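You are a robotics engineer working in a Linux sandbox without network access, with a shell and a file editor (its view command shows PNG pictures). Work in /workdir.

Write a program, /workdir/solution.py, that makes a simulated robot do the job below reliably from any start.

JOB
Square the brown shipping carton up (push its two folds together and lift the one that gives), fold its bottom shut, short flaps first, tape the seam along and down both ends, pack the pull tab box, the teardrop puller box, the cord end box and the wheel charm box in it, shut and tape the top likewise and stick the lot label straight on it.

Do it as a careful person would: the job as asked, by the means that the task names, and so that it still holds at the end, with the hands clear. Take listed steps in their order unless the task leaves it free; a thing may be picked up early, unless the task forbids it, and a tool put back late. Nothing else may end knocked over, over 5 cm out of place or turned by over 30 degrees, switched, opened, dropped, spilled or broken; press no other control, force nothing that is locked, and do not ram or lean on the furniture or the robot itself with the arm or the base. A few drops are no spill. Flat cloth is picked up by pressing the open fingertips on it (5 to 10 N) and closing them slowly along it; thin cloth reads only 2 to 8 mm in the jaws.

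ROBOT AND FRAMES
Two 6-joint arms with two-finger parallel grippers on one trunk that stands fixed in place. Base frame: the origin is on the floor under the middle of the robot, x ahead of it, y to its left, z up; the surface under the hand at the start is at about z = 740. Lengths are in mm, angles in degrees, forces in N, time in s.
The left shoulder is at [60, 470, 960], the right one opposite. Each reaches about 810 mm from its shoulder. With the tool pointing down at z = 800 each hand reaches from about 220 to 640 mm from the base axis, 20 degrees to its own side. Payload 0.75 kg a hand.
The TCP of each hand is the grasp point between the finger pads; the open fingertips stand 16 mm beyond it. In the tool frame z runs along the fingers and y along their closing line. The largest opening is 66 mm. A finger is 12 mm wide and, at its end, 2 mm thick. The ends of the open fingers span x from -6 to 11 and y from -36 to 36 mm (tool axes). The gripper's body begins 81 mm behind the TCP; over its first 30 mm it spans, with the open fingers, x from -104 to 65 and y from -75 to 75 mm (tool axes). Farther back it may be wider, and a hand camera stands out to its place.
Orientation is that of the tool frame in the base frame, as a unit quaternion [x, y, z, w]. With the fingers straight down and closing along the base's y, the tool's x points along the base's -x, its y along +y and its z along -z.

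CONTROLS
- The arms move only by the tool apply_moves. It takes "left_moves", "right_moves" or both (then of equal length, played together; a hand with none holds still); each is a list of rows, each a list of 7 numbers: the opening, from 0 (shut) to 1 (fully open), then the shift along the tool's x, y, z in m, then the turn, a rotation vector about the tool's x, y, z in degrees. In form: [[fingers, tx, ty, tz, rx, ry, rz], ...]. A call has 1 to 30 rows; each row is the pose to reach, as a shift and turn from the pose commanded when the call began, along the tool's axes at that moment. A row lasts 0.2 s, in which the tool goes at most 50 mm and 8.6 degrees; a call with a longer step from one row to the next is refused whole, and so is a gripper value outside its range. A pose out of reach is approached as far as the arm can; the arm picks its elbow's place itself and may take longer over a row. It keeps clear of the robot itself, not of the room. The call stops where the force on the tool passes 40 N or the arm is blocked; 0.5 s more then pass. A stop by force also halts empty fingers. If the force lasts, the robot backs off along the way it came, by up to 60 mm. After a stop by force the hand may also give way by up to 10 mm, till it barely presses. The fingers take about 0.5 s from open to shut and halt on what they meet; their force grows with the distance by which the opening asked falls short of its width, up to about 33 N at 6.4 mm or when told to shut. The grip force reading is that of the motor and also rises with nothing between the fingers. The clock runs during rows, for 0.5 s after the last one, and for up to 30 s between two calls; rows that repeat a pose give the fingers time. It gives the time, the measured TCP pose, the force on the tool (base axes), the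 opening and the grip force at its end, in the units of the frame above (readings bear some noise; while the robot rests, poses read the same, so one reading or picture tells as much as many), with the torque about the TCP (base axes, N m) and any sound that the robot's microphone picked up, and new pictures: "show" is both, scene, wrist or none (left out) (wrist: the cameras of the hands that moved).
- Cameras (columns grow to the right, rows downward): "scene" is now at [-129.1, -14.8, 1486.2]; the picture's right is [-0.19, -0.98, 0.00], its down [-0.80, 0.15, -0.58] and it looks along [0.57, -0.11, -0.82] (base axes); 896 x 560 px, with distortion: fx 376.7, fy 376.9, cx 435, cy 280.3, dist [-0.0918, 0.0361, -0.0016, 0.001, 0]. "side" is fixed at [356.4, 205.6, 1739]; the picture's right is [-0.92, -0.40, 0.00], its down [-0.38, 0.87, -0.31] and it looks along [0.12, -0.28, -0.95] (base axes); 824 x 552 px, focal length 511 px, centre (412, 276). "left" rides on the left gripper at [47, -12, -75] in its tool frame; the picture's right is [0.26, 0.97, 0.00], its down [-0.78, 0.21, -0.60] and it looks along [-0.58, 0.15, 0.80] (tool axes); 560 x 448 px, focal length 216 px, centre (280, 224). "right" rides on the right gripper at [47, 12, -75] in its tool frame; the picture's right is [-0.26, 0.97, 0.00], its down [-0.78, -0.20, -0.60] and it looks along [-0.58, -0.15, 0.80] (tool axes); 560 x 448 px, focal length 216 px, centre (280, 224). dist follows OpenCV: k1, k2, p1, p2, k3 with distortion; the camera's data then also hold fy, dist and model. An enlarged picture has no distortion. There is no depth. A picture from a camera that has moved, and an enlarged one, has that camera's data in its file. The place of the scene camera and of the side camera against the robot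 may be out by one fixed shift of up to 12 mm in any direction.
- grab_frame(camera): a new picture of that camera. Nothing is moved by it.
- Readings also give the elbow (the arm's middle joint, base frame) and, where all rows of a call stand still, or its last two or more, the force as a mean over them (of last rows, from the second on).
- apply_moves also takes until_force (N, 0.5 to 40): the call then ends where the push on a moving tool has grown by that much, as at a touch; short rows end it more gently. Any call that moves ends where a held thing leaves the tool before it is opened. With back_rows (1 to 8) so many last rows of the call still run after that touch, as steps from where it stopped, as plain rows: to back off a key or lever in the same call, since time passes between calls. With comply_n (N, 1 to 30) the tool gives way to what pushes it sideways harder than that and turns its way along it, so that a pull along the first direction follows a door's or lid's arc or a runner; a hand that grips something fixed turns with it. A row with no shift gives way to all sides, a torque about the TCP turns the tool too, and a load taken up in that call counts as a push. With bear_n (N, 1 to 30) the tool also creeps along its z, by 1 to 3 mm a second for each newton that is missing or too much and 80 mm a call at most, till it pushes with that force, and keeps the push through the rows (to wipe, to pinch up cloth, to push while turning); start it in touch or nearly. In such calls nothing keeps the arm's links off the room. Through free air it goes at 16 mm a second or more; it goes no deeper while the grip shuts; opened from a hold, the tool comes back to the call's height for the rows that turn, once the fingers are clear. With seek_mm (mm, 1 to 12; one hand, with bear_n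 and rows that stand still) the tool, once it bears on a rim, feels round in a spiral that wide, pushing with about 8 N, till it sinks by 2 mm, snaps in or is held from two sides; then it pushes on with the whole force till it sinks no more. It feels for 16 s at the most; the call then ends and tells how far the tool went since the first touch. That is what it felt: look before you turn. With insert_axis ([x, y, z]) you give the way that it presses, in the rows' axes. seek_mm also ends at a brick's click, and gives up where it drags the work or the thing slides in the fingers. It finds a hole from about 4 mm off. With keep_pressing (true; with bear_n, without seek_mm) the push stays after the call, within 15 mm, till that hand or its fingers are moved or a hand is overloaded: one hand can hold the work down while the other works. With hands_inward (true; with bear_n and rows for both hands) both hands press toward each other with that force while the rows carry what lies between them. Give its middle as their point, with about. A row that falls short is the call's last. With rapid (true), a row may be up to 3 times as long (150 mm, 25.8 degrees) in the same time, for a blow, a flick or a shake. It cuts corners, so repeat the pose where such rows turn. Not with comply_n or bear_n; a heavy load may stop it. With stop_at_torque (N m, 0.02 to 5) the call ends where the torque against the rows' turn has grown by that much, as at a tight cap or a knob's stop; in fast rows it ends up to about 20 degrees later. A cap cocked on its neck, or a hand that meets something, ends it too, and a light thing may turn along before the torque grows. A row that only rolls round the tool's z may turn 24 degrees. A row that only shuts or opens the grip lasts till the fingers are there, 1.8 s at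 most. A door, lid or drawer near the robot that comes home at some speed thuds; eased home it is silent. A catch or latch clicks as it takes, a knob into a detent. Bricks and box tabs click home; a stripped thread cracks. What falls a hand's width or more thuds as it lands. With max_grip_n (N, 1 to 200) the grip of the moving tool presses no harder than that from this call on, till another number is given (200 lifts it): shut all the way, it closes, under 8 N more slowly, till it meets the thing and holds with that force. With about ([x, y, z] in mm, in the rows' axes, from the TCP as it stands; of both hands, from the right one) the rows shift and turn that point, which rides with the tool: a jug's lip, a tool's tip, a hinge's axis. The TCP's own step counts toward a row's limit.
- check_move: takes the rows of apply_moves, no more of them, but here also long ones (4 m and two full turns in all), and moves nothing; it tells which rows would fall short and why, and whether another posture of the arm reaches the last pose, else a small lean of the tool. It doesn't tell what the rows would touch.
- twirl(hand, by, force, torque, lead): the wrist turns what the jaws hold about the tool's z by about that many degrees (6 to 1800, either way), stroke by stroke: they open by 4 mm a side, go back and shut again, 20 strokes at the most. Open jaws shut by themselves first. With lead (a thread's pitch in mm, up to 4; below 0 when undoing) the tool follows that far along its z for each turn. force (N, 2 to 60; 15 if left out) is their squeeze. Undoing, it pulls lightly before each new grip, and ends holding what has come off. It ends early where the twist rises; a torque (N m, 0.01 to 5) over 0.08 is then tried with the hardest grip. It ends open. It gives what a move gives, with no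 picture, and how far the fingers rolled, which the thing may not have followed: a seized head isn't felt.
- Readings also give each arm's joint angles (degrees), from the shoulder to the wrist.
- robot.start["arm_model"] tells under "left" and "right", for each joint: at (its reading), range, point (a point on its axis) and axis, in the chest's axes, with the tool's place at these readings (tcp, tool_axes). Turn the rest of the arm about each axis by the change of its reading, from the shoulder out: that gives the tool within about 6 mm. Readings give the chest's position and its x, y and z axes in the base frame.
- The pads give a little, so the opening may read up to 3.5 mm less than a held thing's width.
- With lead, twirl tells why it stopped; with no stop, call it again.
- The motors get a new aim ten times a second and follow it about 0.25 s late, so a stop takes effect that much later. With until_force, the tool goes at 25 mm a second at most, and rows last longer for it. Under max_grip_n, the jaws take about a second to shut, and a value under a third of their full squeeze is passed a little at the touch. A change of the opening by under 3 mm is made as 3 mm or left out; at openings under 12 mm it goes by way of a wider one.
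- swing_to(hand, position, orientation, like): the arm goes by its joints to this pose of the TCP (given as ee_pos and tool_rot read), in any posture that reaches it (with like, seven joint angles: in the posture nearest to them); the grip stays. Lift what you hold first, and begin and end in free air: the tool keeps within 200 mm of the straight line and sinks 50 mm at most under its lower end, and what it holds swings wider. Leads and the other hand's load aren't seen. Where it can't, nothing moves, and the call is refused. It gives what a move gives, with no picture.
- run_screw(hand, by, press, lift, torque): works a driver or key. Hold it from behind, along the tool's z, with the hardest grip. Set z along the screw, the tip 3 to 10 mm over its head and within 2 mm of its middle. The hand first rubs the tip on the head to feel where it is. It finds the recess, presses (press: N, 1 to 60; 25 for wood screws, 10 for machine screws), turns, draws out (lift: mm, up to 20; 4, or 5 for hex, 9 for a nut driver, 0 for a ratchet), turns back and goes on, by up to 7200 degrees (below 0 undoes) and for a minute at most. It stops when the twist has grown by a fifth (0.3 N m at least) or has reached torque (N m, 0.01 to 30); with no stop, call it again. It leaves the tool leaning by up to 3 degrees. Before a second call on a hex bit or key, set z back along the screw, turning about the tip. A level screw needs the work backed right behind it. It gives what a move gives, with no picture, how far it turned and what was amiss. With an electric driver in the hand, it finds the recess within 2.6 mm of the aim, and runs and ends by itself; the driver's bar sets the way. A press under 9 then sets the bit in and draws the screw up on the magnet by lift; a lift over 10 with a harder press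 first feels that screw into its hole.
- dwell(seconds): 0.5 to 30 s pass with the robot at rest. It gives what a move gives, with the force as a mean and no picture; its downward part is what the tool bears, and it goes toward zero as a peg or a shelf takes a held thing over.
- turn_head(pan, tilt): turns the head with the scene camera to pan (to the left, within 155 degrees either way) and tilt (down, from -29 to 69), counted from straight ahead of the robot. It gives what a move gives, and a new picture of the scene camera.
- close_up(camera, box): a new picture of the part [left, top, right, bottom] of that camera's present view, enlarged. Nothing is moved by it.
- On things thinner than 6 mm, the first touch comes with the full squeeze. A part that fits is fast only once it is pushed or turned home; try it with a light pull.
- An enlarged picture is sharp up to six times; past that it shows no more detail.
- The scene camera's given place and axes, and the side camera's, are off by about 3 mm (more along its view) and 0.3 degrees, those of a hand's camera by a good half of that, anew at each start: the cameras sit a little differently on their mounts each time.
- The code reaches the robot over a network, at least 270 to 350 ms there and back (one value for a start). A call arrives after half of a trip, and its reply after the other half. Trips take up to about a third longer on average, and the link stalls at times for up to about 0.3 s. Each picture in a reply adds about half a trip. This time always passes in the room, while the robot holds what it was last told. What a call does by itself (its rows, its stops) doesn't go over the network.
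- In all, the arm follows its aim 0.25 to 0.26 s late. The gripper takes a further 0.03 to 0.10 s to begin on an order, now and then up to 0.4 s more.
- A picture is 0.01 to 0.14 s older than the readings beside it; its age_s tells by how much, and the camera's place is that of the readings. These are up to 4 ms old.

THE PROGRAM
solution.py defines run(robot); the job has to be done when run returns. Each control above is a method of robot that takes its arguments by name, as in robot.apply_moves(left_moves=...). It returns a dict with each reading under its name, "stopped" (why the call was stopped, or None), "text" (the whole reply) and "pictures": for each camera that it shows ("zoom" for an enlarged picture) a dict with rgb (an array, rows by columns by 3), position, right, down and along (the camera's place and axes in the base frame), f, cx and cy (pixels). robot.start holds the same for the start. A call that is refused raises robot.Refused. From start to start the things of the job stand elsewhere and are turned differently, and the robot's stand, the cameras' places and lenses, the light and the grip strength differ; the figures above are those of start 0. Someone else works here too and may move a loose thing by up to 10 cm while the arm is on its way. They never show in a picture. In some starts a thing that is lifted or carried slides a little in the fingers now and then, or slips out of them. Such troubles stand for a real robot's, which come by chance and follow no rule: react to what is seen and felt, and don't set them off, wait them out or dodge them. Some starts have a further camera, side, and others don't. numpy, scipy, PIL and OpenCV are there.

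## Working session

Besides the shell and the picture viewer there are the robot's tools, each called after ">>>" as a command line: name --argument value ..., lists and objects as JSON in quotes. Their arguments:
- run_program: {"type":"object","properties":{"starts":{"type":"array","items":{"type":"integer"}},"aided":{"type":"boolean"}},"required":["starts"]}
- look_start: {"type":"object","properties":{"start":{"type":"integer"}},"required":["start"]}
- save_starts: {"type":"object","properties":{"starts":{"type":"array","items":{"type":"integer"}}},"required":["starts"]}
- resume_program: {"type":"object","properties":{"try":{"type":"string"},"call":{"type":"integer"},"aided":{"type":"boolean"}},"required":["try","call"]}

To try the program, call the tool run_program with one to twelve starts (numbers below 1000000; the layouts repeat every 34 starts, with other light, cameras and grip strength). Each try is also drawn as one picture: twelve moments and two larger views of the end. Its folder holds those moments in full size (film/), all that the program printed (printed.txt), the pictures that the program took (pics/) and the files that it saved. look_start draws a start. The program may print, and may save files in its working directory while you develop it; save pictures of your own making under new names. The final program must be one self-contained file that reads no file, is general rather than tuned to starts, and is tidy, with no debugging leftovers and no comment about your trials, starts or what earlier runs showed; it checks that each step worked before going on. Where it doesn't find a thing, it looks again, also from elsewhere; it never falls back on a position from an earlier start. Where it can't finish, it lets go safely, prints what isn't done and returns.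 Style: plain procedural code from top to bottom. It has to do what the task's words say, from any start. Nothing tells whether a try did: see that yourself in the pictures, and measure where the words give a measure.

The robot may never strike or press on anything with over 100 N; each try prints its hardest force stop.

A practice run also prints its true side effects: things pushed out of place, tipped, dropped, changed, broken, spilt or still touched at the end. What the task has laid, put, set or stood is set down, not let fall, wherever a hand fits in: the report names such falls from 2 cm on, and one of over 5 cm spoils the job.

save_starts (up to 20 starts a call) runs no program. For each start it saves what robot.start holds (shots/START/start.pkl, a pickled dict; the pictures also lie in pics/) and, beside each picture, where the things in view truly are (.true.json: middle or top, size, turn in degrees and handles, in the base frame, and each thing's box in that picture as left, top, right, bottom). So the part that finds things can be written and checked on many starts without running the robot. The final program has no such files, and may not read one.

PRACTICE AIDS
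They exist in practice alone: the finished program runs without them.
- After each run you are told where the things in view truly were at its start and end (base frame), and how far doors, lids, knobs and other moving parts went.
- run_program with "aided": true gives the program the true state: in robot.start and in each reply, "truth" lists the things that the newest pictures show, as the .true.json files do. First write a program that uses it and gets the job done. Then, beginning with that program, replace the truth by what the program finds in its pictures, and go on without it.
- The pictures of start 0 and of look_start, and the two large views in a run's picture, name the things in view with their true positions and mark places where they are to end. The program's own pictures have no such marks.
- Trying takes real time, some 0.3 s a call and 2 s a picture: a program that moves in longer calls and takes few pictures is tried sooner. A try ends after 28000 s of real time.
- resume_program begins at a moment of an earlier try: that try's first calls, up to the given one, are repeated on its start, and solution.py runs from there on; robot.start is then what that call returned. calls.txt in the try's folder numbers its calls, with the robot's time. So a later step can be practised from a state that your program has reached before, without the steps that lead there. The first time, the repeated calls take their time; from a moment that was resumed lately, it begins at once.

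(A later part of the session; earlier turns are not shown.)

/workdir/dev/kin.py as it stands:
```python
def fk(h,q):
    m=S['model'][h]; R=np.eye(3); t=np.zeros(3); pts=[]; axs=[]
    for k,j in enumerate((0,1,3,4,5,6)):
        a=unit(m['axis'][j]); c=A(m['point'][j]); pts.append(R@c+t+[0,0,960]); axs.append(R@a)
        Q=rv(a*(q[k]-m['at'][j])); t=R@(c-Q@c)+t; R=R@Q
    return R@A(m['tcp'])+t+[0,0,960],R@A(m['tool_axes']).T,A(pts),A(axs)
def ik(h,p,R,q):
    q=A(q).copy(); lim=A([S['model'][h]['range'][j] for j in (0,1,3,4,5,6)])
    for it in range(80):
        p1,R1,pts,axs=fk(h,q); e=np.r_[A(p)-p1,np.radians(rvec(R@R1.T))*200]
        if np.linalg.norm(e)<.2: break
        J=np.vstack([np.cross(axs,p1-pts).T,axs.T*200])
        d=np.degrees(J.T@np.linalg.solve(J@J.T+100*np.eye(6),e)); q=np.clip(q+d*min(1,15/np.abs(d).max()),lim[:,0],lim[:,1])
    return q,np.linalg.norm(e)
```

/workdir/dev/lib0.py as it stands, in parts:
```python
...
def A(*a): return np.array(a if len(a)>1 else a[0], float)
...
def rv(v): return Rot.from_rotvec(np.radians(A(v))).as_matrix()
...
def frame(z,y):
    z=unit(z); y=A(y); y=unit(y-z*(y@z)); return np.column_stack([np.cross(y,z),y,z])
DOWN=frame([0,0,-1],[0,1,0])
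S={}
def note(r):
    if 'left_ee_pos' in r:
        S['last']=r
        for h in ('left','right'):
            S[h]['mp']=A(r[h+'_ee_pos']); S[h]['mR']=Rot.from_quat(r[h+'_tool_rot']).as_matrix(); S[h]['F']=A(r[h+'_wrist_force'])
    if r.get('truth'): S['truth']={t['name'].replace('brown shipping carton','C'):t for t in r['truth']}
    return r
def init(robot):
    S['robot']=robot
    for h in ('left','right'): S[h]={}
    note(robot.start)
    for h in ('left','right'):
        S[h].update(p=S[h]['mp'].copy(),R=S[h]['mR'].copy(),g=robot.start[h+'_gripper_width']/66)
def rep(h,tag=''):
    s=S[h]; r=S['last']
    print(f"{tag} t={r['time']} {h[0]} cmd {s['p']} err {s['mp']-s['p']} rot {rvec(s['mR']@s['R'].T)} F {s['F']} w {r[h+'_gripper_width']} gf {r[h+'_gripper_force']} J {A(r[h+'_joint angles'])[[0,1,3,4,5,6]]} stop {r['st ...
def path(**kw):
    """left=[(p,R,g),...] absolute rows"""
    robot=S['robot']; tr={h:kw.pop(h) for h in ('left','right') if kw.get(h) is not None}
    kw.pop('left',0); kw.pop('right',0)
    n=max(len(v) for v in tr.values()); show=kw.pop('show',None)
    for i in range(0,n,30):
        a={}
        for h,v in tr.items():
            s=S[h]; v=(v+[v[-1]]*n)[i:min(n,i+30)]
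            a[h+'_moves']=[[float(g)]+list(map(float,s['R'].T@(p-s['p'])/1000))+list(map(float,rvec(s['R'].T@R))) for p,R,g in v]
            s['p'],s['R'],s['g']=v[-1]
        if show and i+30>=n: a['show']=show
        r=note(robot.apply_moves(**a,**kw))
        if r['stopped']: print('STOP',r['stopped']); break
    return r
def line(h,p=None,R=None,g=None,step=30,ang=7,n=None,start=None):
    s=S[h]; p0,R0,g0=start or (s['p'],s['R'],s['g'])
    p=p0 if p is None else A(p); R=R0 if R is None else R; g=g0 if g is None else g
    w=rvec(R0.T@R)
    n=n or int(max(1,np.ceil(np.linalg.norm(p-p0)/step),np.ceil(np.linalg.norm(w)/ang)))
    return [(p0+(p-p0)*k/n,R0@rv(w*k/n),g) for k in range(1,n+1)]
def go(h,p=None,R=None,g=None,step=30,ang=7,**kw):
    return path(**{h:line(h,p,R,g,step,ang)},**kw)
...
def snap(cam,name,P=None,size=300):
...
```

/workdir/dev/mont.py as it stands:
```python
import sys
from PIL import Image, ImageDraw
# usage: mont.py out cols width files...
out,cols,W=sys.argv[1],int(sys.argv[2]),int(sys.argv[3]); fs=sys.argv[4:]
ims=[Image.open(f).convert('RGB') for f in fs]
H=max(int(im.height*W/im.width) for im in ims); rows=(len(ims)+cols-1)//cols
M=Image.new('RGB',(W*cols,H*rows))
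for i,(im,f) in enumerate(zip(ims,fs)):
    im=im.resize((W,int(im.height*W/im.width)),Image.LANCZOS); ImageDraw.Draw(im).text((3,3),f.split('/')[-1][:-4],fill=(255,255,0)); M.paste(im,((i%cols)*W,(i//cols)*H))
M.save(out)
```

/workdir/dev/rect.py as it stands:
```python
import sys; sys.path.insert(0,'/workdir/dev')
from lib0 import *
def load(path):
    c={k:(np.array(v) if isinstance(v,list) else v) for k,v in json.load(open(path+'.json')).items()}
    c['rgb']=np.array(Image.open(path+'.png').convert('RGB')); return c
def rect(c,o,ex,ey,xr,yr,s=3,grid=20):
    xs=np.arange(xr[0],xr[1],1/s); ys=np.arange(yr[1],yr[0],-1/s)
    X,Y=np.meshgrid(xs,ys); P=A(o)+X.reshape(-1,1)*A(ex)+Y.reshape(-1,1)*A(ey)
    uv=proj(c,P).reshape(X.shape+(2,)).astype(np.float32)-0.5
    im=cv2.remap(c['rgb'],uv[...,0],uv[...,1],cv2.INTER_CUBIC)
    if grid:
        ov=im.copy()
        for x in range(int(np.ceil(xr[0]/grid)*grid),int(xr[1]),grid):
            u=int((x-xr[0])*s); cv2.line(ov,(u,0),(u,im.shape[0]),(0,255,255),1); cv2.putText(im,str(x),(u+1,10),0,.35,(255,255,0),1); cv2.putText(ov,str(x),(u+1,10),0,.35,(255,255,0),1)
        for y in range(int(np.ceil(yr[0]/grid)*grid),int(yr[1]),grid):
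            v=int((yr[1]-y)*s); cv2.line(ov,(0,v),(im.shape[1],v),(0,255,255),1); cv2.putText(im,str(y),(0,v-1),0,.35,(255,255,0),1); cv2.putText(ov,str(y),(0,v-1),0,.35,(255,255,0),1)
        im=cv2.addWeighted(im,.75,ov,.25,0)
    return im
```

View /workdir/v/a.png

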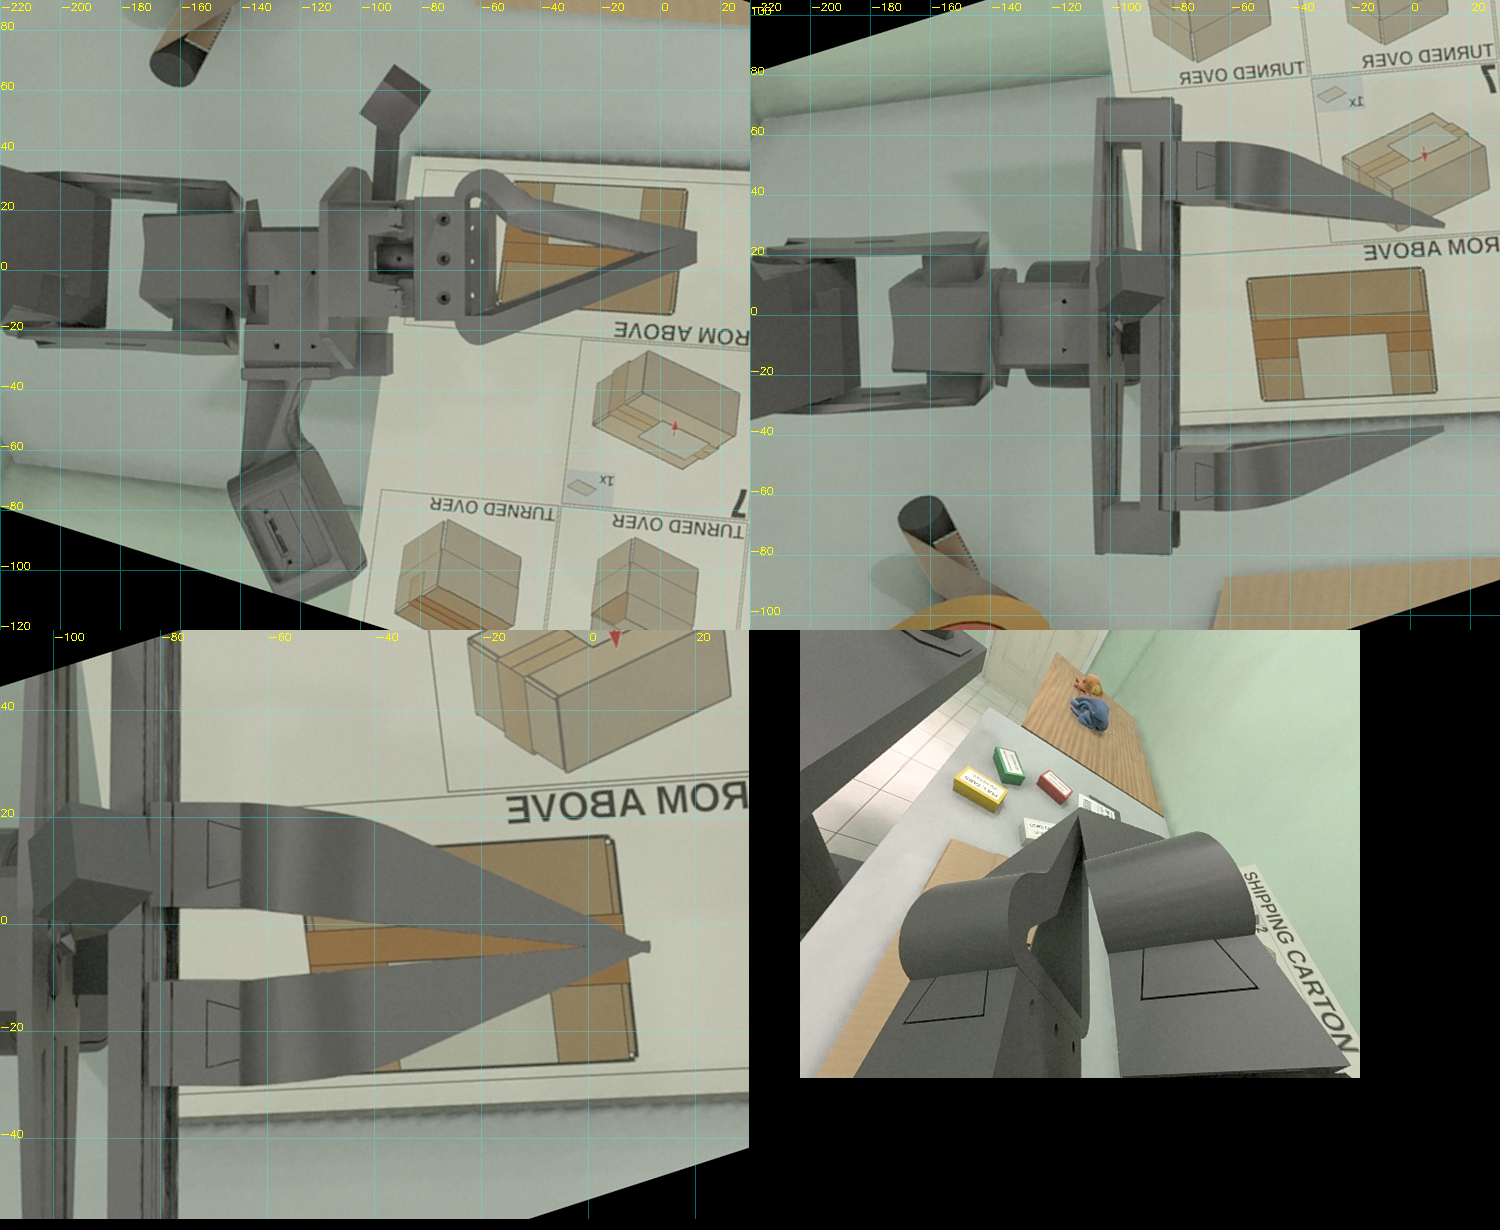

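```bash
cd /workdir
cat >> dev/lib0.py <<'E'
def tru(*names,cams=('scene','side')):
    T={}
    for c in cams:
        note(S['robot'].grab_frame(camera=c)); T.update(S['truth'])
    S['truth']=T
    for n,t in T.items():
        if any(k in n for k in names): print('   ',n,{k:v for k,v in t.items() if k in('centre','top','yaw','tilt','now','foot_top_z')})
    return T
def angs(tag='',cams=('side',)):
    T=tru(cams=cams)
    print('  ',tag,' '.join(f"{''.join(w[0] for w in n.split()[1:])}={t['now']:.0f}" for n,t in sorted(T.items()) if 'now' in t), '|',' '.join(f"{n} {t.get('centre',t.get('top'))} y{t['yaw']} t{t.get('tilt')}" for n,t in T.items() if n in('C','C inside')))
E
cat > dev/e3.py <<'E'
def run(robot):
    init(robot)
    G=rv([0,0,6]); o=A(430,-498,769)
    P=o+G@A(-42,-14,0); R=G@DOWN
    go('right',P+[0,0,120],R)
    T=tru('gun'); print(T['red tape gun'])
    go('right',P+[0,0,2],R,step=15); rep('right')
    snap('right','a0')
    go('right',g=0); rep('right')
    snap('right','a1')
    go('right',P+[0,0,80],step=10); rep('right'); tru('gun')
    snap('right','a2'); snap('side','a3',P,500)
    go('right',[380,-330,1000],rv([0,0,30])@DOWN); rep('right'); tru('gun')
    R=frame([.87,.5,0],[.5,-.87,0]); print(R)
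    R=rv([0,0,30])@rv([0,-90,0])@DOWN@rv([0,0,0]); print(R)
    go('right',[400,-280,1030],R,ang=4); rep('right'); tru('gun')
    snap('right','a4'); snap('side','a5',[400,-280,1030],500)
E
cat dev/lib0.py dev/e3.py > solution.py
```

```text
(no output)
```

```bash
cd /workdir; cat dev/kin.py >> dev/lib0.py; sed -i "s/    S\['robot'\]=robot/    S['robot']=robot; S['model']=robot.start.get('arm_model')/" dev/lib0.py; cat > dev/off.py <<'E'
import sys,pickle; sys.path.insert(0,'/workdir/dev')
from rect import *
S['model']=pickle.load(open('/workdir/shots/4/start.pkl','rb'))['arm_model']
def trace(h,poses,q=None):
    q=q if q is not None else A(S['model'][h]['at'])[[0,1,3,4,5,6]]
    p,R,_,_=fk(h,q)
    for p1,R1 in poses:
        worst=0; jump=0
        for pp,RR,g in line(h,p1,R1,0,20,5,start=(p,R,0)):
            q1,e=ik(h,pp,RR,q); worst=max(worst,e); jump=max(jump,np.abs(q1-q).max()); q=q1
        print(A(p1),q,'err %.1f jump %.0f'%(worst,jump)); p,R=A(p1),R1
    return q
E
python3 - <<'E'
import sys; sys.path.insert(0,'/workdir/dev')
from off import *
Z=lambda a:rv([0,0,a]); X=lambda a:rv([a,0,0]); Y=lambda a:rv([0,a,0])
print('path 1')
trace('right',[([390,-515,770],Z(6)@DOWN),([390,-400,1000],Z(90)@DOWN),([420,-330,1030],Y(-90)@Z(90)@DOWN),([420,-330,1030],X(-90)@Y(-90)@Z(90)@DOWN),([420,-30,1030],X(-90)@Y(-90)@Z(90)@DOWN),([420,-30,1030],X(-150)@Y(-90)@Z(90)@DOWN)])
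print('path 2')
trace('right',[([390,-515,770],Z(6)@DOWN),([390,-400,1000],Z(-90)@DOWN),([420,-330,1030],Y(-90)@Z(-90)@DOWN),([420,-330,1030],X(90)@Y(-90)@Z(-90)@DOWN),([420,-30,1030],X(-90)@Y(-90)@Z(90)@DOWN),([420,-30,1030],X(-150)@Y(-90)@Z(90)@DOWN)])
E
```

```text
path 1Traceback (most recent call last):
  File "<stdin>", line 5, in <module>
  File "/workdir/dev/off.py", line 9, in trace
    for pp,RR,g in line(h,p1,R1,0,20,5,start=(p,R,0)):
                   ~~~~^^^^^^^^^^^^^^^^^^^^^^^^^^^^^^
  File "/workdir/dev/lib0.py", line 45, in line
    s=S[h]; p0,R0,g0=start or (s['p'],s['R'],s['g'])
      ~^^^
KeyError: 'right'
```

```bash
cd /workdir; echo "S['left']={}; S['right']={}; Z=lambda a:rv([0,0,a]); X=lambda a:rv([a,0,0]); Y=lambda a:rv([0,a,0])" >> dev/lib0.py
python3 - <<'E'
import sys; sys.path.insert(0,'/workdir/dev')
from off import *
print('path 1')
trace('right',[([390,-515,770],Z(6)@DOWN),([390,-400,1000],Z(90)@DOWN),([420,-330,1030],Y(-90)@Z(90)@DOWN),([420,-330,1030],X(-90)@Y(-90)@Z(90)@DOWN),([420,-30,1030],X(-90)@Y(-90)@Z(90)@DOWN),([420,-30,1030],X(-150)@Y(-90)@Z(90)@DOWN)])
print('path 2')
trace('right',[([390,-515,770],Z(6)@DOWN),([390,-400,1000],Z(-90)@DOWN),([420,-330,1030],Y(-90)@Z(-90)@DOWN),([420,-330,1030],X(90)@Y(-90)@Z(-90)@DOWN),([420,-30,1030],X(-90)@Y(-90)@Z(90)@DOWN),([420,-30,1030],X(-150)@Y(-90)@Z(90)@DOWN)])
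E
```

```text
path 1
[ 390. -515.  770.] [ -7.7  21.3 124.5  -0.   34.3 -13.8] err 0.0 jump 9
[ 390. -400. 1000.] [ 12.   -3.  105.1  -0.   77.9 -78. ] err 0.0 jump 4
[ 420. -330. 1030.] [  41.2   -6.3  147.8 -131.8   62.1   62.3] err 0.2 jump 16
[ 420. -330. 1030.] [  41.1   -6.3  147.9 -131.9   62.1  -27.6] err 0.1 jump 5
[ 420.  -30. 1030.] [  70.    32.1   88.5 -100.5   72.9  -57.9] err 0.0 jump 5
[ 420.  -30. 1030.] [  70.    32.1   88.5 -100.6   72.8 -117.9] err 0.1 jump 5
path 2
[ 390. -515.  770.] [ -7.7  21.3 124.5  -0.   34.3 -13.8] err 0.0 jump 9
[ 390. -400. 1000.] [ 12.   -2.9 105.    0.   77.9 101.9] err 0.0 jump 6
[ 420. -330. 1030.] [  41.2   -6.6  147.8 -131.5   61.6  175. ] err 233.7 jump 15
[ 420. -330. 1030.] [  41.2   -6.9  147.8 -131.7   61.3  175. ] err 547.6 jump 0
[ 420.  -30. 1030.] [  70.    32.    88.3 -100.3   72.6  175. ] err 540.5 jump 5
[ 420.  -30. 1030.] [  70.    32.1   88.3 -100.3   72.7  175. ] err 426.6 jump 0
```

```bash
cd /workdir; cat > dev/e3.py <<'E'
def run(robot):
    init(robot)
    G=rv([0,0,6]); o=A(430,-498,769)
    P=o+G@A(-42,-14,0); R=G@DOWN
    go('right',P+[0,0,120],R)
    T=tru('gun'); print(T['red tape gun'])
    go('right',P+[0,0,2],R,step=15); rep('right')
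    snap('right','a0')
    go('right',g=0); rep('right')
    snap('right','a1')
    go('right',P+[0,0,80],step=10); rep('right'); tru('gun')
    snap('right','a2'); snap('side','a3',P,500)
    go('right',[390,-400,1000],Z(90)@DOWN); rep('right'); tru('gun')
    go('right',[420,-330,1030],frame([1,0,0],[0,-1,0]),ang=5); rep('right'); tru('gun')
    snap('right','a4'); snap('side','a5',[400,-330,950],500)
    go('right',[420,-200,1030],X(-60)@frame([1,0,0],[0,-1,0]),ang=5); rep('right'); tru('gun')
    snap('right','a6'); snap('scene','a7',[400,-250,950],500)
E
cat dev/lib0.py dev/e3.py > solution.py
```

```text
(no output)
```

>>> run_program --starts '[4]' --aided true

```text
start 4: the program ran to its end; ended at 34 s after 27 calls; force stops 0; side effects: tape gun is still touched; picture: runs/007_start4/film.png
truly, at the start (base frame, mm): brown shipping carton middle [439.0, -120.0, 742.0], turned -91.0 degrees; pull tab box middle [327.0, 118.0, 757.0], turned 171.0 degrees; brown shipping carton inside top [399.0, -120.0, 818.0], turned -91.0 degrees; teardrop puller box middle [356.0, 240.0, 757.0], turned 120.0 degrees; cord end box middle [472.0, 70.0, 757.0], turned 18.0 degrees; wheel charm box middle [484.0, 258.0, 757.0], turned -24.0 degrees; lot label middle [587.0, 166.0, 815.0], turned -90.0 degrees; brown shipping carton left bottom flap middle [359.0, -84.0, 748.0], turned to 0.0 degrees (shut 90.0, open 0.0); brown shipping carton front bottom flap middle [355.0, -119.0, 742.0], turned to 0.0 degrees (shut 90.0, open 0.0); label feeder middle [613.0, 167.0, 777.0], turned -90.0 degrees; brown shipping carton left wall middle [439.0, -85.0, 748.0], turned to 2.0 degrees (shut 90.0, open 0.0); brown shipping carton back bottom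 flap middle [354.0, -269.0, 751.0], turned to 0.0 degrees (shut 90.0, open 0.0); brown shipping carton left top flap middle [519.0, -86.0, 748.0], turned to 0.0 degrees (shut 90.0, open 0.0); brown shipping carton front top flap middle [523.0, -121.0, 742.0], turned to 0.0 degrees (shut 90.0, open 0.0); brown shipping carton back wall middle [437.0, -270.0, 751.0], turned to 178.0 degrees (shut 90.0, open 0.0)
truly, at the end (base frame, mm): brown shipping carton middle [439.0, -120.0, 742.0], turned -91.0 degrees; pull tab box middle [327.0, 118.0, 757.0], turned 171.0 degrees; brown shipping carton inside top [399.0, -120.0, 818.0], turned -91.0 degrees; teardrop puller box middle [356.0, 240.0, 757.0], turned 120.0 degrees; cord end box middle [472.0, 70.0, 757.0], turned 18.0 degrees; wheel charm box middle [484.0, 258.0, 757.0], turned -24.0 degrees; lot label middle [587.0, 166.0, 815.0], turned -90.0 degrees; red tape gun middle [420.0, -242.0, 1019.0], turned -86.0 degrees; brown shipping carton back wall middle [437.0, -270.0, 751.0], turned to 178.0 degrees (shut 90.0, open 0.0); brown shipping carton back bottom flap middle [354.0, -269.0, 751.0], turned to 0.0 degrees (shut 90.0, open 0.0); brown shipping carton left wall middle [439.0, -85.0, 748.0], turned to 2.0 degrees (shut 90.0, open 0.0); brown shipping carton front bottom flap middle [355.0, -119.0, 742.0], turned to 0.0 degrees (shut 90.0, open 0.0); brown shipping carton back top flap middle [521.0, -271.0, 751.0], turned to 0.0 degrees (shut 90.0, open 0.0); brown shipping carton left bottom flap middle [359.0, -84.0, 748.0], turned to 0.0 degrees (shut 90.0, open 0.0); brown shipping carton front top flap middle [523.0, -121.0, 742.0], turned to 0.0 degrees (shut 90.0, open 0.0); brown shipping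 carton left top flap middle [519.0, -86.0, 748.0], turned to 0.0 degrees (shut 90.0, open 0.0)
truly, parts that move: brown shipping carton left bottom flap turns from 90 (shut) to 0 (open) degrees: 0 at the start, 0 to 0 on the way, 0 at the end; brown shipping carton front bottom flap turns from 90 (shut) to 0 (open) degrees: 0 at the start, 0 to 0 on the way, 0 at the end; brown shipping carton left wall turns from 90 (shut) to 0 (open) degrees: 2 at the start, 2 to 2 on the way, 2 at the end; brown shipping carton back bottom flap turns from 90 (shut) to 0 (open) degrees: 0 at the start, 0 to 0 on the way, 0 at the end; brown shipping carton left top flap turns from 90 (shut) to 0 (open) degrees: 0 at the start, 0 to 0 on the way, 0 at the end; brown shipping carton front top flap turns from 90 (shut) to 0 (open) degrees: 0 at the start, 0 to 0 on the way, 0 at the end; brown shipping carton back wall turns from 90 (shut) to 0 (open) degrees: 178 at the start, 178 to 178 on the way, 178 at the end; brown shipping carton back top flap turns from 90 (shut) to 0 (open) degrees: 0 at the start, 0 to 0 on the way, 0 at the end
    red tape gun {'centre': [430.0, -498.0, 769.0], 'yaw': 6.0, 'tilt': 0, 'foot_top_z': [740.0, 798.0]}
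{'name': 'red tape gun', 'centre': [430.0, -498.0, 769.0], 'size': [307.0, 125.0, 58.0], 'yaw': 6.0, 'tilt': 0, 'foot_top_z': [740.0, 798.0], 'handles': [[339.0, -526.0, 769.0]]}
 t=7.8 r cmd [ 389.7 -516.3  771. ] err [ 1.9  4.  -0.1] rot [ 1.2 -0.3 -0.5] F [ 2.4 -1.   4.9] w 66.0 gf 0.1 J [ -7.9  21.2 124.4   2.   34.3 -15.2] stop None
 t=9.8 r cmd [ 389.7 -516.3  771. ] err [ 1.3  3.8 -0.8] rot [ 1.1 -0.4 -0.7] F [ 0.2 -1.5  5.2] w 21.8 gf 33.1 J [ -8.   21.3 124.6   2.   34.  -15. ] stop None
 t=12.9 r cmd [ 389.7 -516.3  849. ] err [ -8.5   5.5 -15.1] rot [ 1.5  2.1 -0.1] F [  0.8   0.5 -13.2] w 21.7 gf 33.0 J [ -8.   11.3 122.9   1.6  48.2 -14.9] stop None
    red tape gun {'centre': [420.0, -489.0, 830.0], 'yaw': 6.0, 'tilt': 4, 'foot_top_z': [789.0, 871.0]}
 t=19.2 r cmd [ 390. -400. 1000.] err [ -3.1  -2.6 -13.7] rot [ 0.4  1.9 -0.3] F [  3.5   0.  -11.6] w 21.7 gf 33.2 J [ 11.2  -1.9 106.5   0.8  77.1 -78.7] stop None
    red tape gun {'centre': [370.0, -361.0, 983.0], 'yaw': 90.0, 'tilt': 3, 'foot_top_z': [945.0, 1021.0]}
 t=26.1 r cmd [ 420. -330. 1030.] err [-0.8 -0.3 -1.8] rot [ 1.8  1.  -0.2] F [ 1.1 -0.2  2. ] w 21.7 gf 32.6 J [  41.3   -6.7  147.8 -130.9   61.3  -26.6] stop None
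    red tape gun {'centre': [420.0, -342.0, 985.0], 'yaw': 31.0, 'tilt': 92, 'foot_top_z': [829.0, 1141.0]}
 t=31.7 r cmd [ 420. -200. 1030.] err [-1.2 -3.6 -2.3] rot [ 2.3  0.9 -0.3] F [-3.5 -8.4 -1.3] w 21.7 gf 32.8 J [  59.3    8.6  127.7 -112.5   68.8  -97.3] stop None
    red tape gun {'centre': [420.0, -243.0, 1018.0], 'yaw': -86.0, 'tilt': 90, 'foot_top_z': [884.0, 1153.0]}
```

```bash
cd /workdir; d=runs/007_start4; python3 dev/mont.py v/a.png 3 520 $d/a[1-7].png
```

```text
(no output)
```

View /workdir/v/a.png

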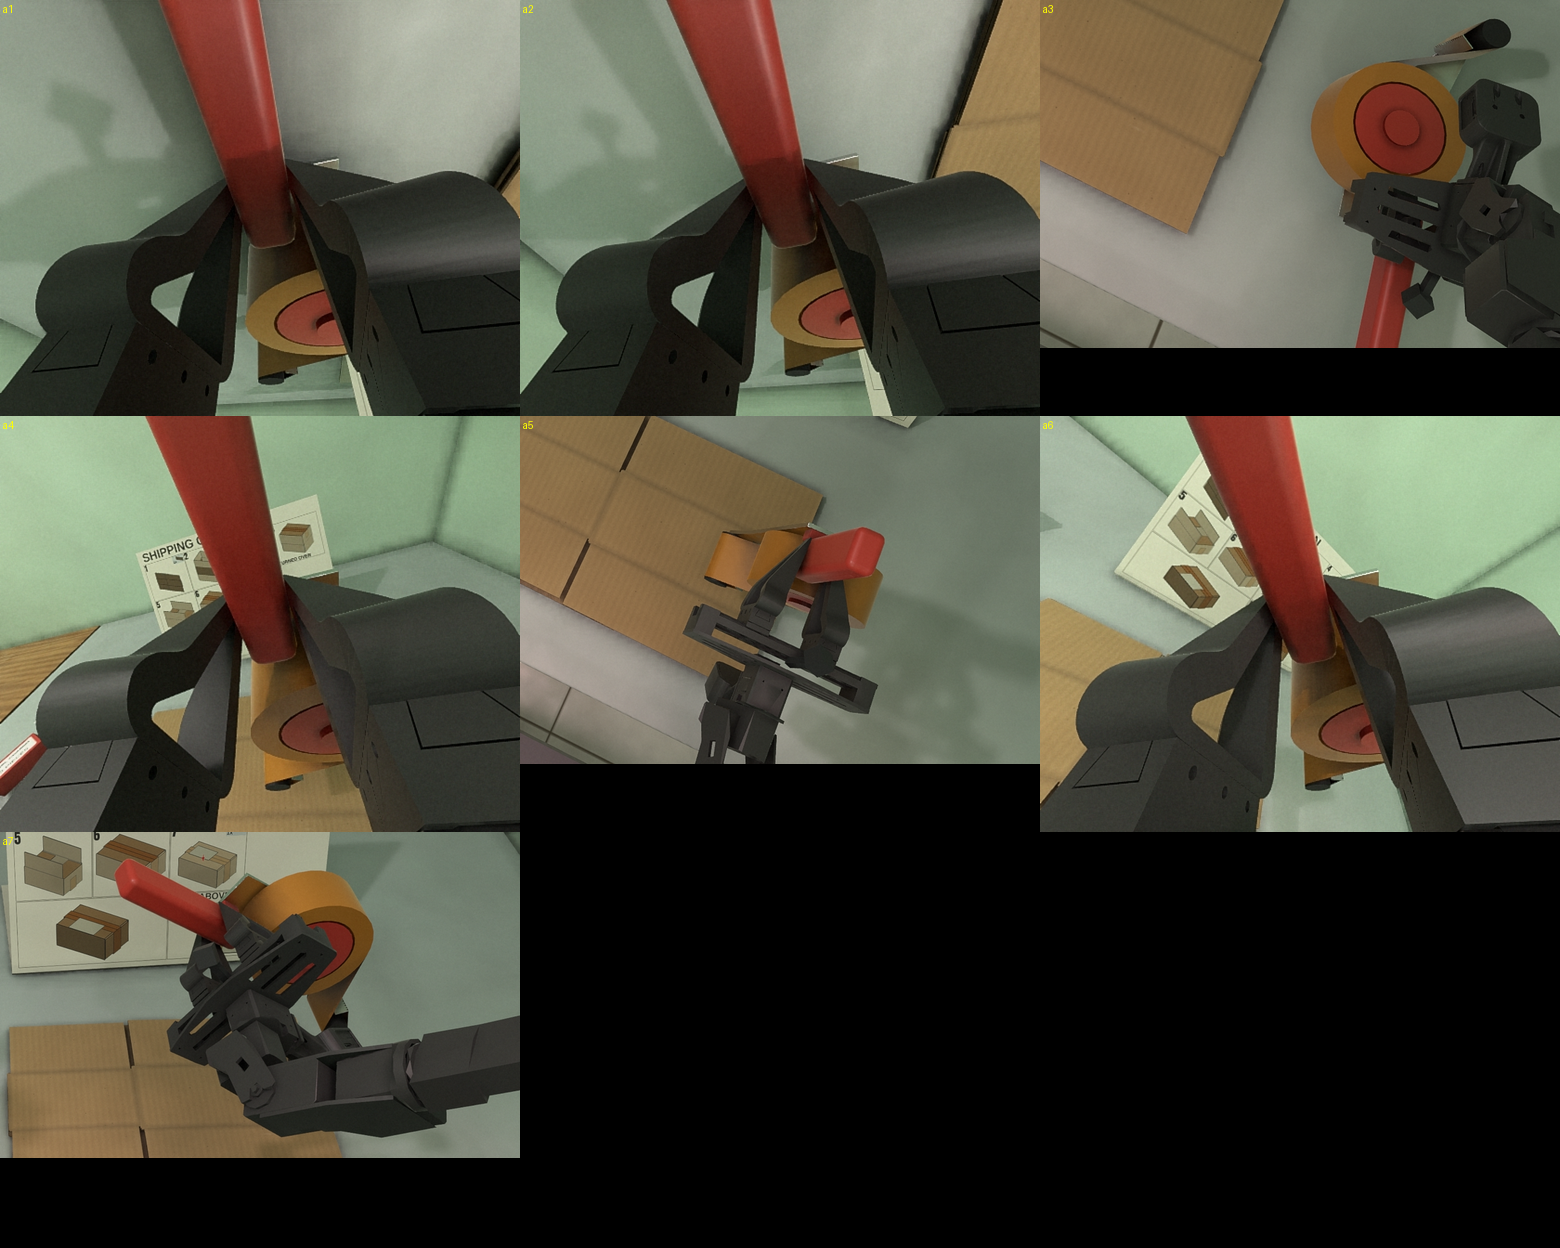

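```bash
cd /workdir
python3 - <<'E'
s=open('/workdir/dev/lib0.py').read()
s=s.replace("        r=note(robot.apply_moves(**a,**kw))\n","        r=note(robot.apply_moves(**a,**kw))\n        open('log.jsonl','a').write(json.dumps(dict(kw=kw,moved=list(tr),cmd={h:[S[h]['p'].tolist(),S[h]['R'].tolist()] for h in('left','right')},r={k:v for k,v in r.items() if k not in('pictures','text','truth')}),default=str)+'\\n')\n")
open('/workdir/dev/lib0.py','w').write(s)
E
cat > dev/e4.py <<'E'
def tip(p,R): return A(p)-16*R[:,2]-2.5*R[:,0]
def run(robot):
    init(robot)
    c=A(413,-130,0); C=Z(-5)   # x: away, y: left
    W=lambda x,y,z: c+C@A(x,y,z)
    RL=C@X(-48)@Z(-90)@DOWN; RR=C@X(17)@Z(90)@DOWN
    path(left=line('left',tip(W(0,125,800),RL),RL,n=25),right=line('right',tip(W(0,-275,800),RR),RR,n=25)); rep('left'); rep('right')
    for z in (760,750,742,736):
        path(left=line('left',tip(W(0,125,z),RL),RL,n=4),right=line('right',tip(W(0,-275,z),RR),RR,n=4)); rep('left',z); rep('right')
    path(left=line('left',tip(W(0,114,742),RL),RL,n=4),right=line('right',tip(W(0,-262,742),RR),RR,n=4)); rep('left'); rep('right')
    snap('side','a0',W(0,-75,750),650); angs()
    path(left=line('left',tip(W(0,110,742),RL),RL,n=4),right=line('right',tip(W(0,-250,742),RR),RR,n=4)); rep('left'); rep('right'); angs()
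    def arc(a,pre): a=np.radians(a); return tip(W(0,-112-150*np.cos(a)+pre,742+150*np.sin(a)-4),RR)
    for a0,a1,pre in ((3,15,12),(15,40,8),(40,70,4),(70,90,2)):
        path(right=[(arc(a,pre),RR,1) for a in np.linspace(a0,a1,8)]); rep('left'); rep('right',a1); angs()
        snap('scene',f'b{a1}',W(0,-75,790),600)
    go('right',S['right']['p']+C@A(0,-80,30),step=10); angs('rel')
    snap('scene','c0',W(0,-75,790),600)
    robot.dwell(seconds=10); angs('10s')
E
cat dev/lib0.py dev/e4.py > solution.py
```

```text
(no output)
```

>>> run_program --starts '[27]' --aided true

```text
start 27: the program ran to its end; ended at 49 s after 33 calls; force stops 0; side effects: none; picture: runs/008_start27/film.png
truly, at the start (base frame, mm): brown shipping carton middle [413.0, -130.0, 742.0], turned -95.0 degrees; pull tab box middle [299.0, 132.0, 757.0], turned -64.0 degrees; brown shipping carton inside top [373.0, -127.0, 818.0], turned -95.0 degrees; teardrop puller box middle [299.0, 277.0, 757.0], turned -96.0 degrees; cord end box middle [458.0, 186.0, 757.0], turned 2.0 degrees; wheel charm box middle [462.0, 280.0, 757.0], turned -137.0 degrees; lot label middle [594.0, 174.0, 815.0], turned -93.0 degrees; brown shipping carton left bottom flap middle [336.0, -89.0, 748.0], turned to 0.0 degrees (shut 90.0, open 0.0); brown shipping carton front bottom flap middle [329.0, -124.0, 742.0], turned to 0.0 degrees (shut 90.0, open 0.0); brown shipping carton left wall middle [416.0, -95.0, 748.0], turned to 2.0 degrees (shut 90.0, open 0.0); brown shipping carton left top flap middle [495.0, -102.0, 748.0], turned to 0.0 degrees (shut 90.0, open 0.0); brown shipping carton back bottom flap middle [318.0, -273.0, 751.0], turned to 0.0 degrees (shut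 90.0, open 0.0); brown shipping carton front top flap middle [496.0, -137.0, 742.0], turned to 0.0 degrees (shut 90.0, open 0.0); label feeder middle [620.0, 172.0, 777.0], turned -93.0 degrees; brown shipping carton back wall middle [401.0, -280.0, 751.0], turned to 178.0 degrees (shut 90.0, open 0.0)
truly, at the end (base frame, mm): brown shipping carton middle [419.0, -138.0, 742.0], turned -92.0 degrees; pull tab box middle [299.0, 132.0, 757.0], turned -64.0 degrees; brown shipping carton inside top [380.0, -137.0, 818.0], turned -92.0 degrees; teardrop puller box middle [299.0, 277.0, 757.0], turned -96.0 degrees; cord end box middle [458.0, 186.0, 757.0], turned 2.0 degrees; wheel charm box middle [462.0, 280.0, 757.0], turned -137.0 degrees; lot label middle [594.0, 174.0, 815.0], turned -93.0 degrees; brown shipping carton left wall middle [420.0, -93.0, 781.0], turned to 28.2 degrees (shut 90.0, open 0.0); brown shipping carton left bottom flap middle [340.0, -91.0, 781.0], turned to 0.0 degrees (shut 90.0, open 0.0); brown shipping carton left top flap middle [500.0, -95.0, 781.0], turned to 0.0 degrees (shut 90.0, open 0.0); brown shipping carton back wall middle [416.0, -270.0, 817.0], turned to 151.8 degrees (shut 90.0, open 0.0); brown shipping carton back bottom flap middle [332.0, -268.0, 817.0], turned to 0.0 degrees (shut 90.0, open 0.0); brown shipping carton right wall middle [414.0, -315.0, 778.0], turned to 28.2 degrees (shut 90.0, open 0.0); brown shipping carton front bottom flap middle [335.0, -136.0, 742.0], turned to 0.1 degrees (shut 90.0, open 0.0); brown shipping carton front top flap middle [503.0, -140.0, 742.0], turned to 0.0 degrees (shut 90.0, open 0.0); brown shipping carton back top flap middle [499.0, -272.0, 817.0], turned to 0.0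 degrees (shut 90.0, open 0.0)
truly, parts that move: brown shipping carton left bottom flap turns from 90 (shut) to 0 (open) degrees: 0 at the start, 0 to 0 on the way, 0 at the end; brown shipping carton front bottom flap turns from 90 (shut) to 0 (open) degrees: 0 at the start, 0 to 0.1 on the way, 0.1 at the end; brown shipping carton left wall turns from 90 (shut) to 0 (open) degrees: 2 at the start, 2 to 86.3 on the way, 28.2 at the end; brown shipping carton left top flap turns from 90 (shut) to 0 (open) degrees: 0 at the start, 0 to 0 on the way, 0 at the end; brown shipping carton back bottom flap turns from 90 (shut) to 0 (open) degrees: 0 at the start, 0 to 0 on the way, 0 at the end; brown shipping carton front top flap turns from 90 (shut) to 0 (open) degrees: 0 at the start, 0 to 0 on the way, 0 at the end; brown shipping carton back wall turns from 90 (shut) to 0 (open) degrees: 178 at the start, 93.7 to 178 on the way, 151.8 at the end; brown shipping carton back top flap turns from 90 (shut) to 0 (open) degrees: 0 at the start, 0 to 0 on the way, 0 at the end
.5   39.8 -107.1] stop None
 t=16.9 r cmd [ 391.  -381.3  758. ] err [ -1.7 -20.8   3. ] rot [ 0.8  0.2 -1. ] F [-15.9 -19.4  26.8] w 66.0 gf 0.2 J [   1.3   23.5  126.6   34.2   32.6 -112.2] stop None
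    bbf=0 btf=0 bw=178 fbf=0 ftf=0 lbf=0 ltf=0 lw=2 | C [413.0, -130.0, 742.0] y-95.0 t0 C inside [373.0, -127.0, 818.0] y-95.0 tNone
 t=19.7 l cmd [423.5 -10.2 754.6] err [9.5 5.2 9.6] rot [-0.5  0.5  1.1] F [-8.8 16.4 15.3] w 66.0 gf 0.2 J [  40.3   53.2   77.5   70.4   39.9 -106.8] stop None
15 t=19.7 r cmd [ 391.5 -376.2  792.9] err [ -1.2 -14.5  -7.8] rot [ 0.4  1.2 -2.8] F [-0.7 -9.8 -7.7] w 66.0 gf 0.2 J [   3.5   19.6  125.8   30.    36.1 -103.2] stop None
    bbf=0 btf=0 bw=178 fbf=0 ftf=0 lbf=0 ltf=0 lw=2 | C [414.0, -127.0, 749.0] y-93.0 t4 C inside [375.0, -119.0, 826.0] y-93.0 tNone
 t=23.7 l cmd [423.5 -10.2 754.6] err [9.6 5.3 9.6] rot [-0.4  0.4  1.2] F [-8.5 16.1 15.6] w 66.0 gf 0.4 J [  40.3   53.2   77.4   70.3   39.9 -106.8] stop None
40 t=23.7 r cmd [ 393.7 -350.4  850.4] err [  3.1 -31.   -6.9] rot [-0.5  0.4 -2.1] F [ -1.2 -18.2  -3.9] w 66.0 gf 0.0 J [  5.6  11.1 122.7  22.9  45.2 -93.4] stop None
    bbf=0 bw=178 fbf=0 ftf=0 lbf=0 ltf=0 lw=2 rbf=-0 | C [417.0, -124.0, 767.0] y-92.0 t13 C inside [377.0, -106.0, 841.0] y-92.0 tNone
 t=27.7 l cmd [423.5 -10.2 754.6] err [12.3  5.5  9.9] rot [-0.5 -0.   1.6] F [-6.3 10.3 10.5] w 66.0 gf 0.1 J [  40.2   53.2   77.3   70.4   39.4 -106.9] stop None
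70 t=27.7 r cmd [ 398.9 -291.   895. ] err [ 0.3 -5.1 -0.4] rot [ 0.6  0.1 -0.4] F [-4.  -5.   0.9] w 66.0 gf 0.1 J [ 18.8   8.1 114.9  20.6  51.6 -77.9] stop None
    bbf=0 btf=0 bw=107 ftf=0 lbf=0 ltf=0 lw=73 rbf=1 rtf=-0 | C [417.0, -131.0, 742.0] y-92.0 t0 C inside [377.0, -129.0, 818.0] y-92.0 tNone
 t=31.7 l cmd [423.5 -10.2 754.6] err [8.5 1.4 9.9] rot [-0.6  0.2  1.3] F [-6.   6.4 10.4] w 66.0 gf 0.0 J [  40.8   53.3   77.2   70.6   39.4 -106.8] stop None
90 t=31.7 r cmd [ 403.2 -241.9  904. ] err [-1. -2.  1.] rot [ 0.6  0.3 -0.3] F [-7.8 -5.7 -0.5] w 66.0 gf 0.0 J [ 26.2  10.9 108.7  19.   52.8 -69.1] stop None
    bbf=0 bw=104 ftf=0 lbf=0 ltf=0 lw=76 rbf=1 rtf=-0 rw=76 | C [417.0, -133.0, 776.0] y-93.0 t18 C inside [379.0, -107.0, 849.0] y-93.0 tNone
   rel bbf=0 bw=126 fbf=0 lbf=0 ltf=0 lw=54 rbf=1 rtf=-0 rw=54 | C [419.0, -136.0, 760.0] y-92.0 t10 C inside [380.0, -121.0, 836.0] y-92.0 tNone
   10s bbf=0 btf=0 bw=152 fbf=0 ftf=0 lbf=0 ltf=0 lw=28 rw=28 | C [419.0, -138.0, 742.0] y-92.0 t0 C inside [380.0, -137.0, 818.0] y-92.0 tNone
```

```bash
cd /workdir; d=runs/008_start27; head -14 $d/printed.txt; python3 dev/mont.py v/a.png 3 520 $d/a0.png $d/b*.png $d/c0.png
```

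```text
 t=5.7 l cmd [424.8   4.7 812.6] err [-1.1 -0.2 -0.1] rot [ 0.4 -0.1 -0. ] F [-8.7  5.4  3.2] w 66.0 gf 0.0 J [  40.2   45.1   82.2   65.3   41.6 -102.1] stop None
 t=5.7 r cmd [ 388.8 -406.2  816. ] err [-2.8  4.6  0.5] rot [ 0.9  0.4 -0.2] F [-7.4  0.7  2.7] w 66.0 gf 0.0 J [   1.3   13.9  126.3   27.5   41.6 -104.6] stop None
760 t=7.3 l cmd [424.8   4.7 772.6] err [-2.  -0.2  1.1] rot [ 0.2  0.2 -0.1] F [-7.8  7.6  4.7] w 66.0 gf 0.1 J [  40.2   50.1   81.4   69.9   40.3 -108.1] stop None
 t=7.3 r cmd [ 388.8 -406.2  776. ] err [1.3 4.9 2.4] rot [ 1.2 -0.2 -0. ] F [ 2.4 -0.6  5.1] w 66.0 gf 0.0 J [   1.2   20.5  126.5   32.3   35.2 -110.8] stop None
750 t=8.9 l cmd [424.8   4.7 762.6] err [-1.  -0.9  2.2] rot [ 0.2  0.3 -0.1] F [-6.7  5.8  6. ] w 66.0 gf 0.0 J [  40.2   51.5   80.7   70.8   40.1 -109.1] stop None
 t=8.9 r cmd [ 388.8 -406.2  766. ] err [0.6 5.  1.7] rot [ 1.1 -0.1 -0. ] F [ 0.9 -0.5  3.7] w 66.0 gf 0.0 J [   1.2   22.4  126.5   33.8   33.7 -112.5] stop None
742 t=10.5 l cmd [424.8   4.7 754.6] err [ 0.3 -2.1 10.2] rot [-0.4  0.4  0.1] F [-10.8  11.8  16.1] w 66.0 gf 0.0 J [  40.1   51.8   80.4   71.6   40.2 -109.5] stop None
 t=10.5 r cmd [ 388.8 -406.2  758. ] err [0.4 4.9 3.4] rot [ 1.2 -0.  -0.1] F [-3.8 -2.  11.4] w 66.0 gf 0.1 J [   1.2   23.5  126.6   34.8   32.8 -113.7] stop None
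736 t=12.1 l cmd [424.8   4.7 748.6] err [ 1.5 -2.3 15.6] rot [-0.9  1.   0.5] F [-15.7  19.2  22.9] w 66.0 gf 0.0 J [  39.9   52.1   80.1   72.1   40.6 -109.5] stop None
 t=12.1 r cmd [ 388.8 -406.2  752. ] err [1.  4.3 9. ] rot [ 1.6 -0.1 -0.6] F [-8.9 -5.7 32.1] w 66.0 gf 0.4 J [   0.9   23.6  126.6   35.5   32.8 -114.2] stop None
 t=13.7 l cmd [423.8  -6.3 754.6] err [7.5 3.9 9.8] rot [-0.5  0.4  0.8] F [-10.4  14.5  14.8] w 66.0 gf 0.0 J [  40.2   52.8   78.3   70.8   40.1 -107.8] stop None
 t=13.7 r cmd [ 390.  -393.3  758. ] err [-0.6 -8.8  3.1] rot [ 1.1  0.2 -0.9] F [ -9.2 -11.3  20.8] w 66.0 gf 0.0 J [   1.1   23.5  126.6   34.8   32.7 -112.8] stop None
    bbf=0 btf=0 bw=178 fbf=0 ftf=0 lbf=0 ltf=0 lw=2 | C [413.0, -130.0, 742.0] y-95.0 t0 C inside [373.0, -127.0, 818.0] y-95.0 tNone
 t=16.9 l cmd [423.5 -10.2 754.6] err [9.5 5.2 9.6] rot [-0.5  0.3  1.1] F [-9.1 15.2 14. ] w 66.0 gf 0.0 J [  40.3   53.2   77.6   70.5   39.8 -107.1] stop None
```

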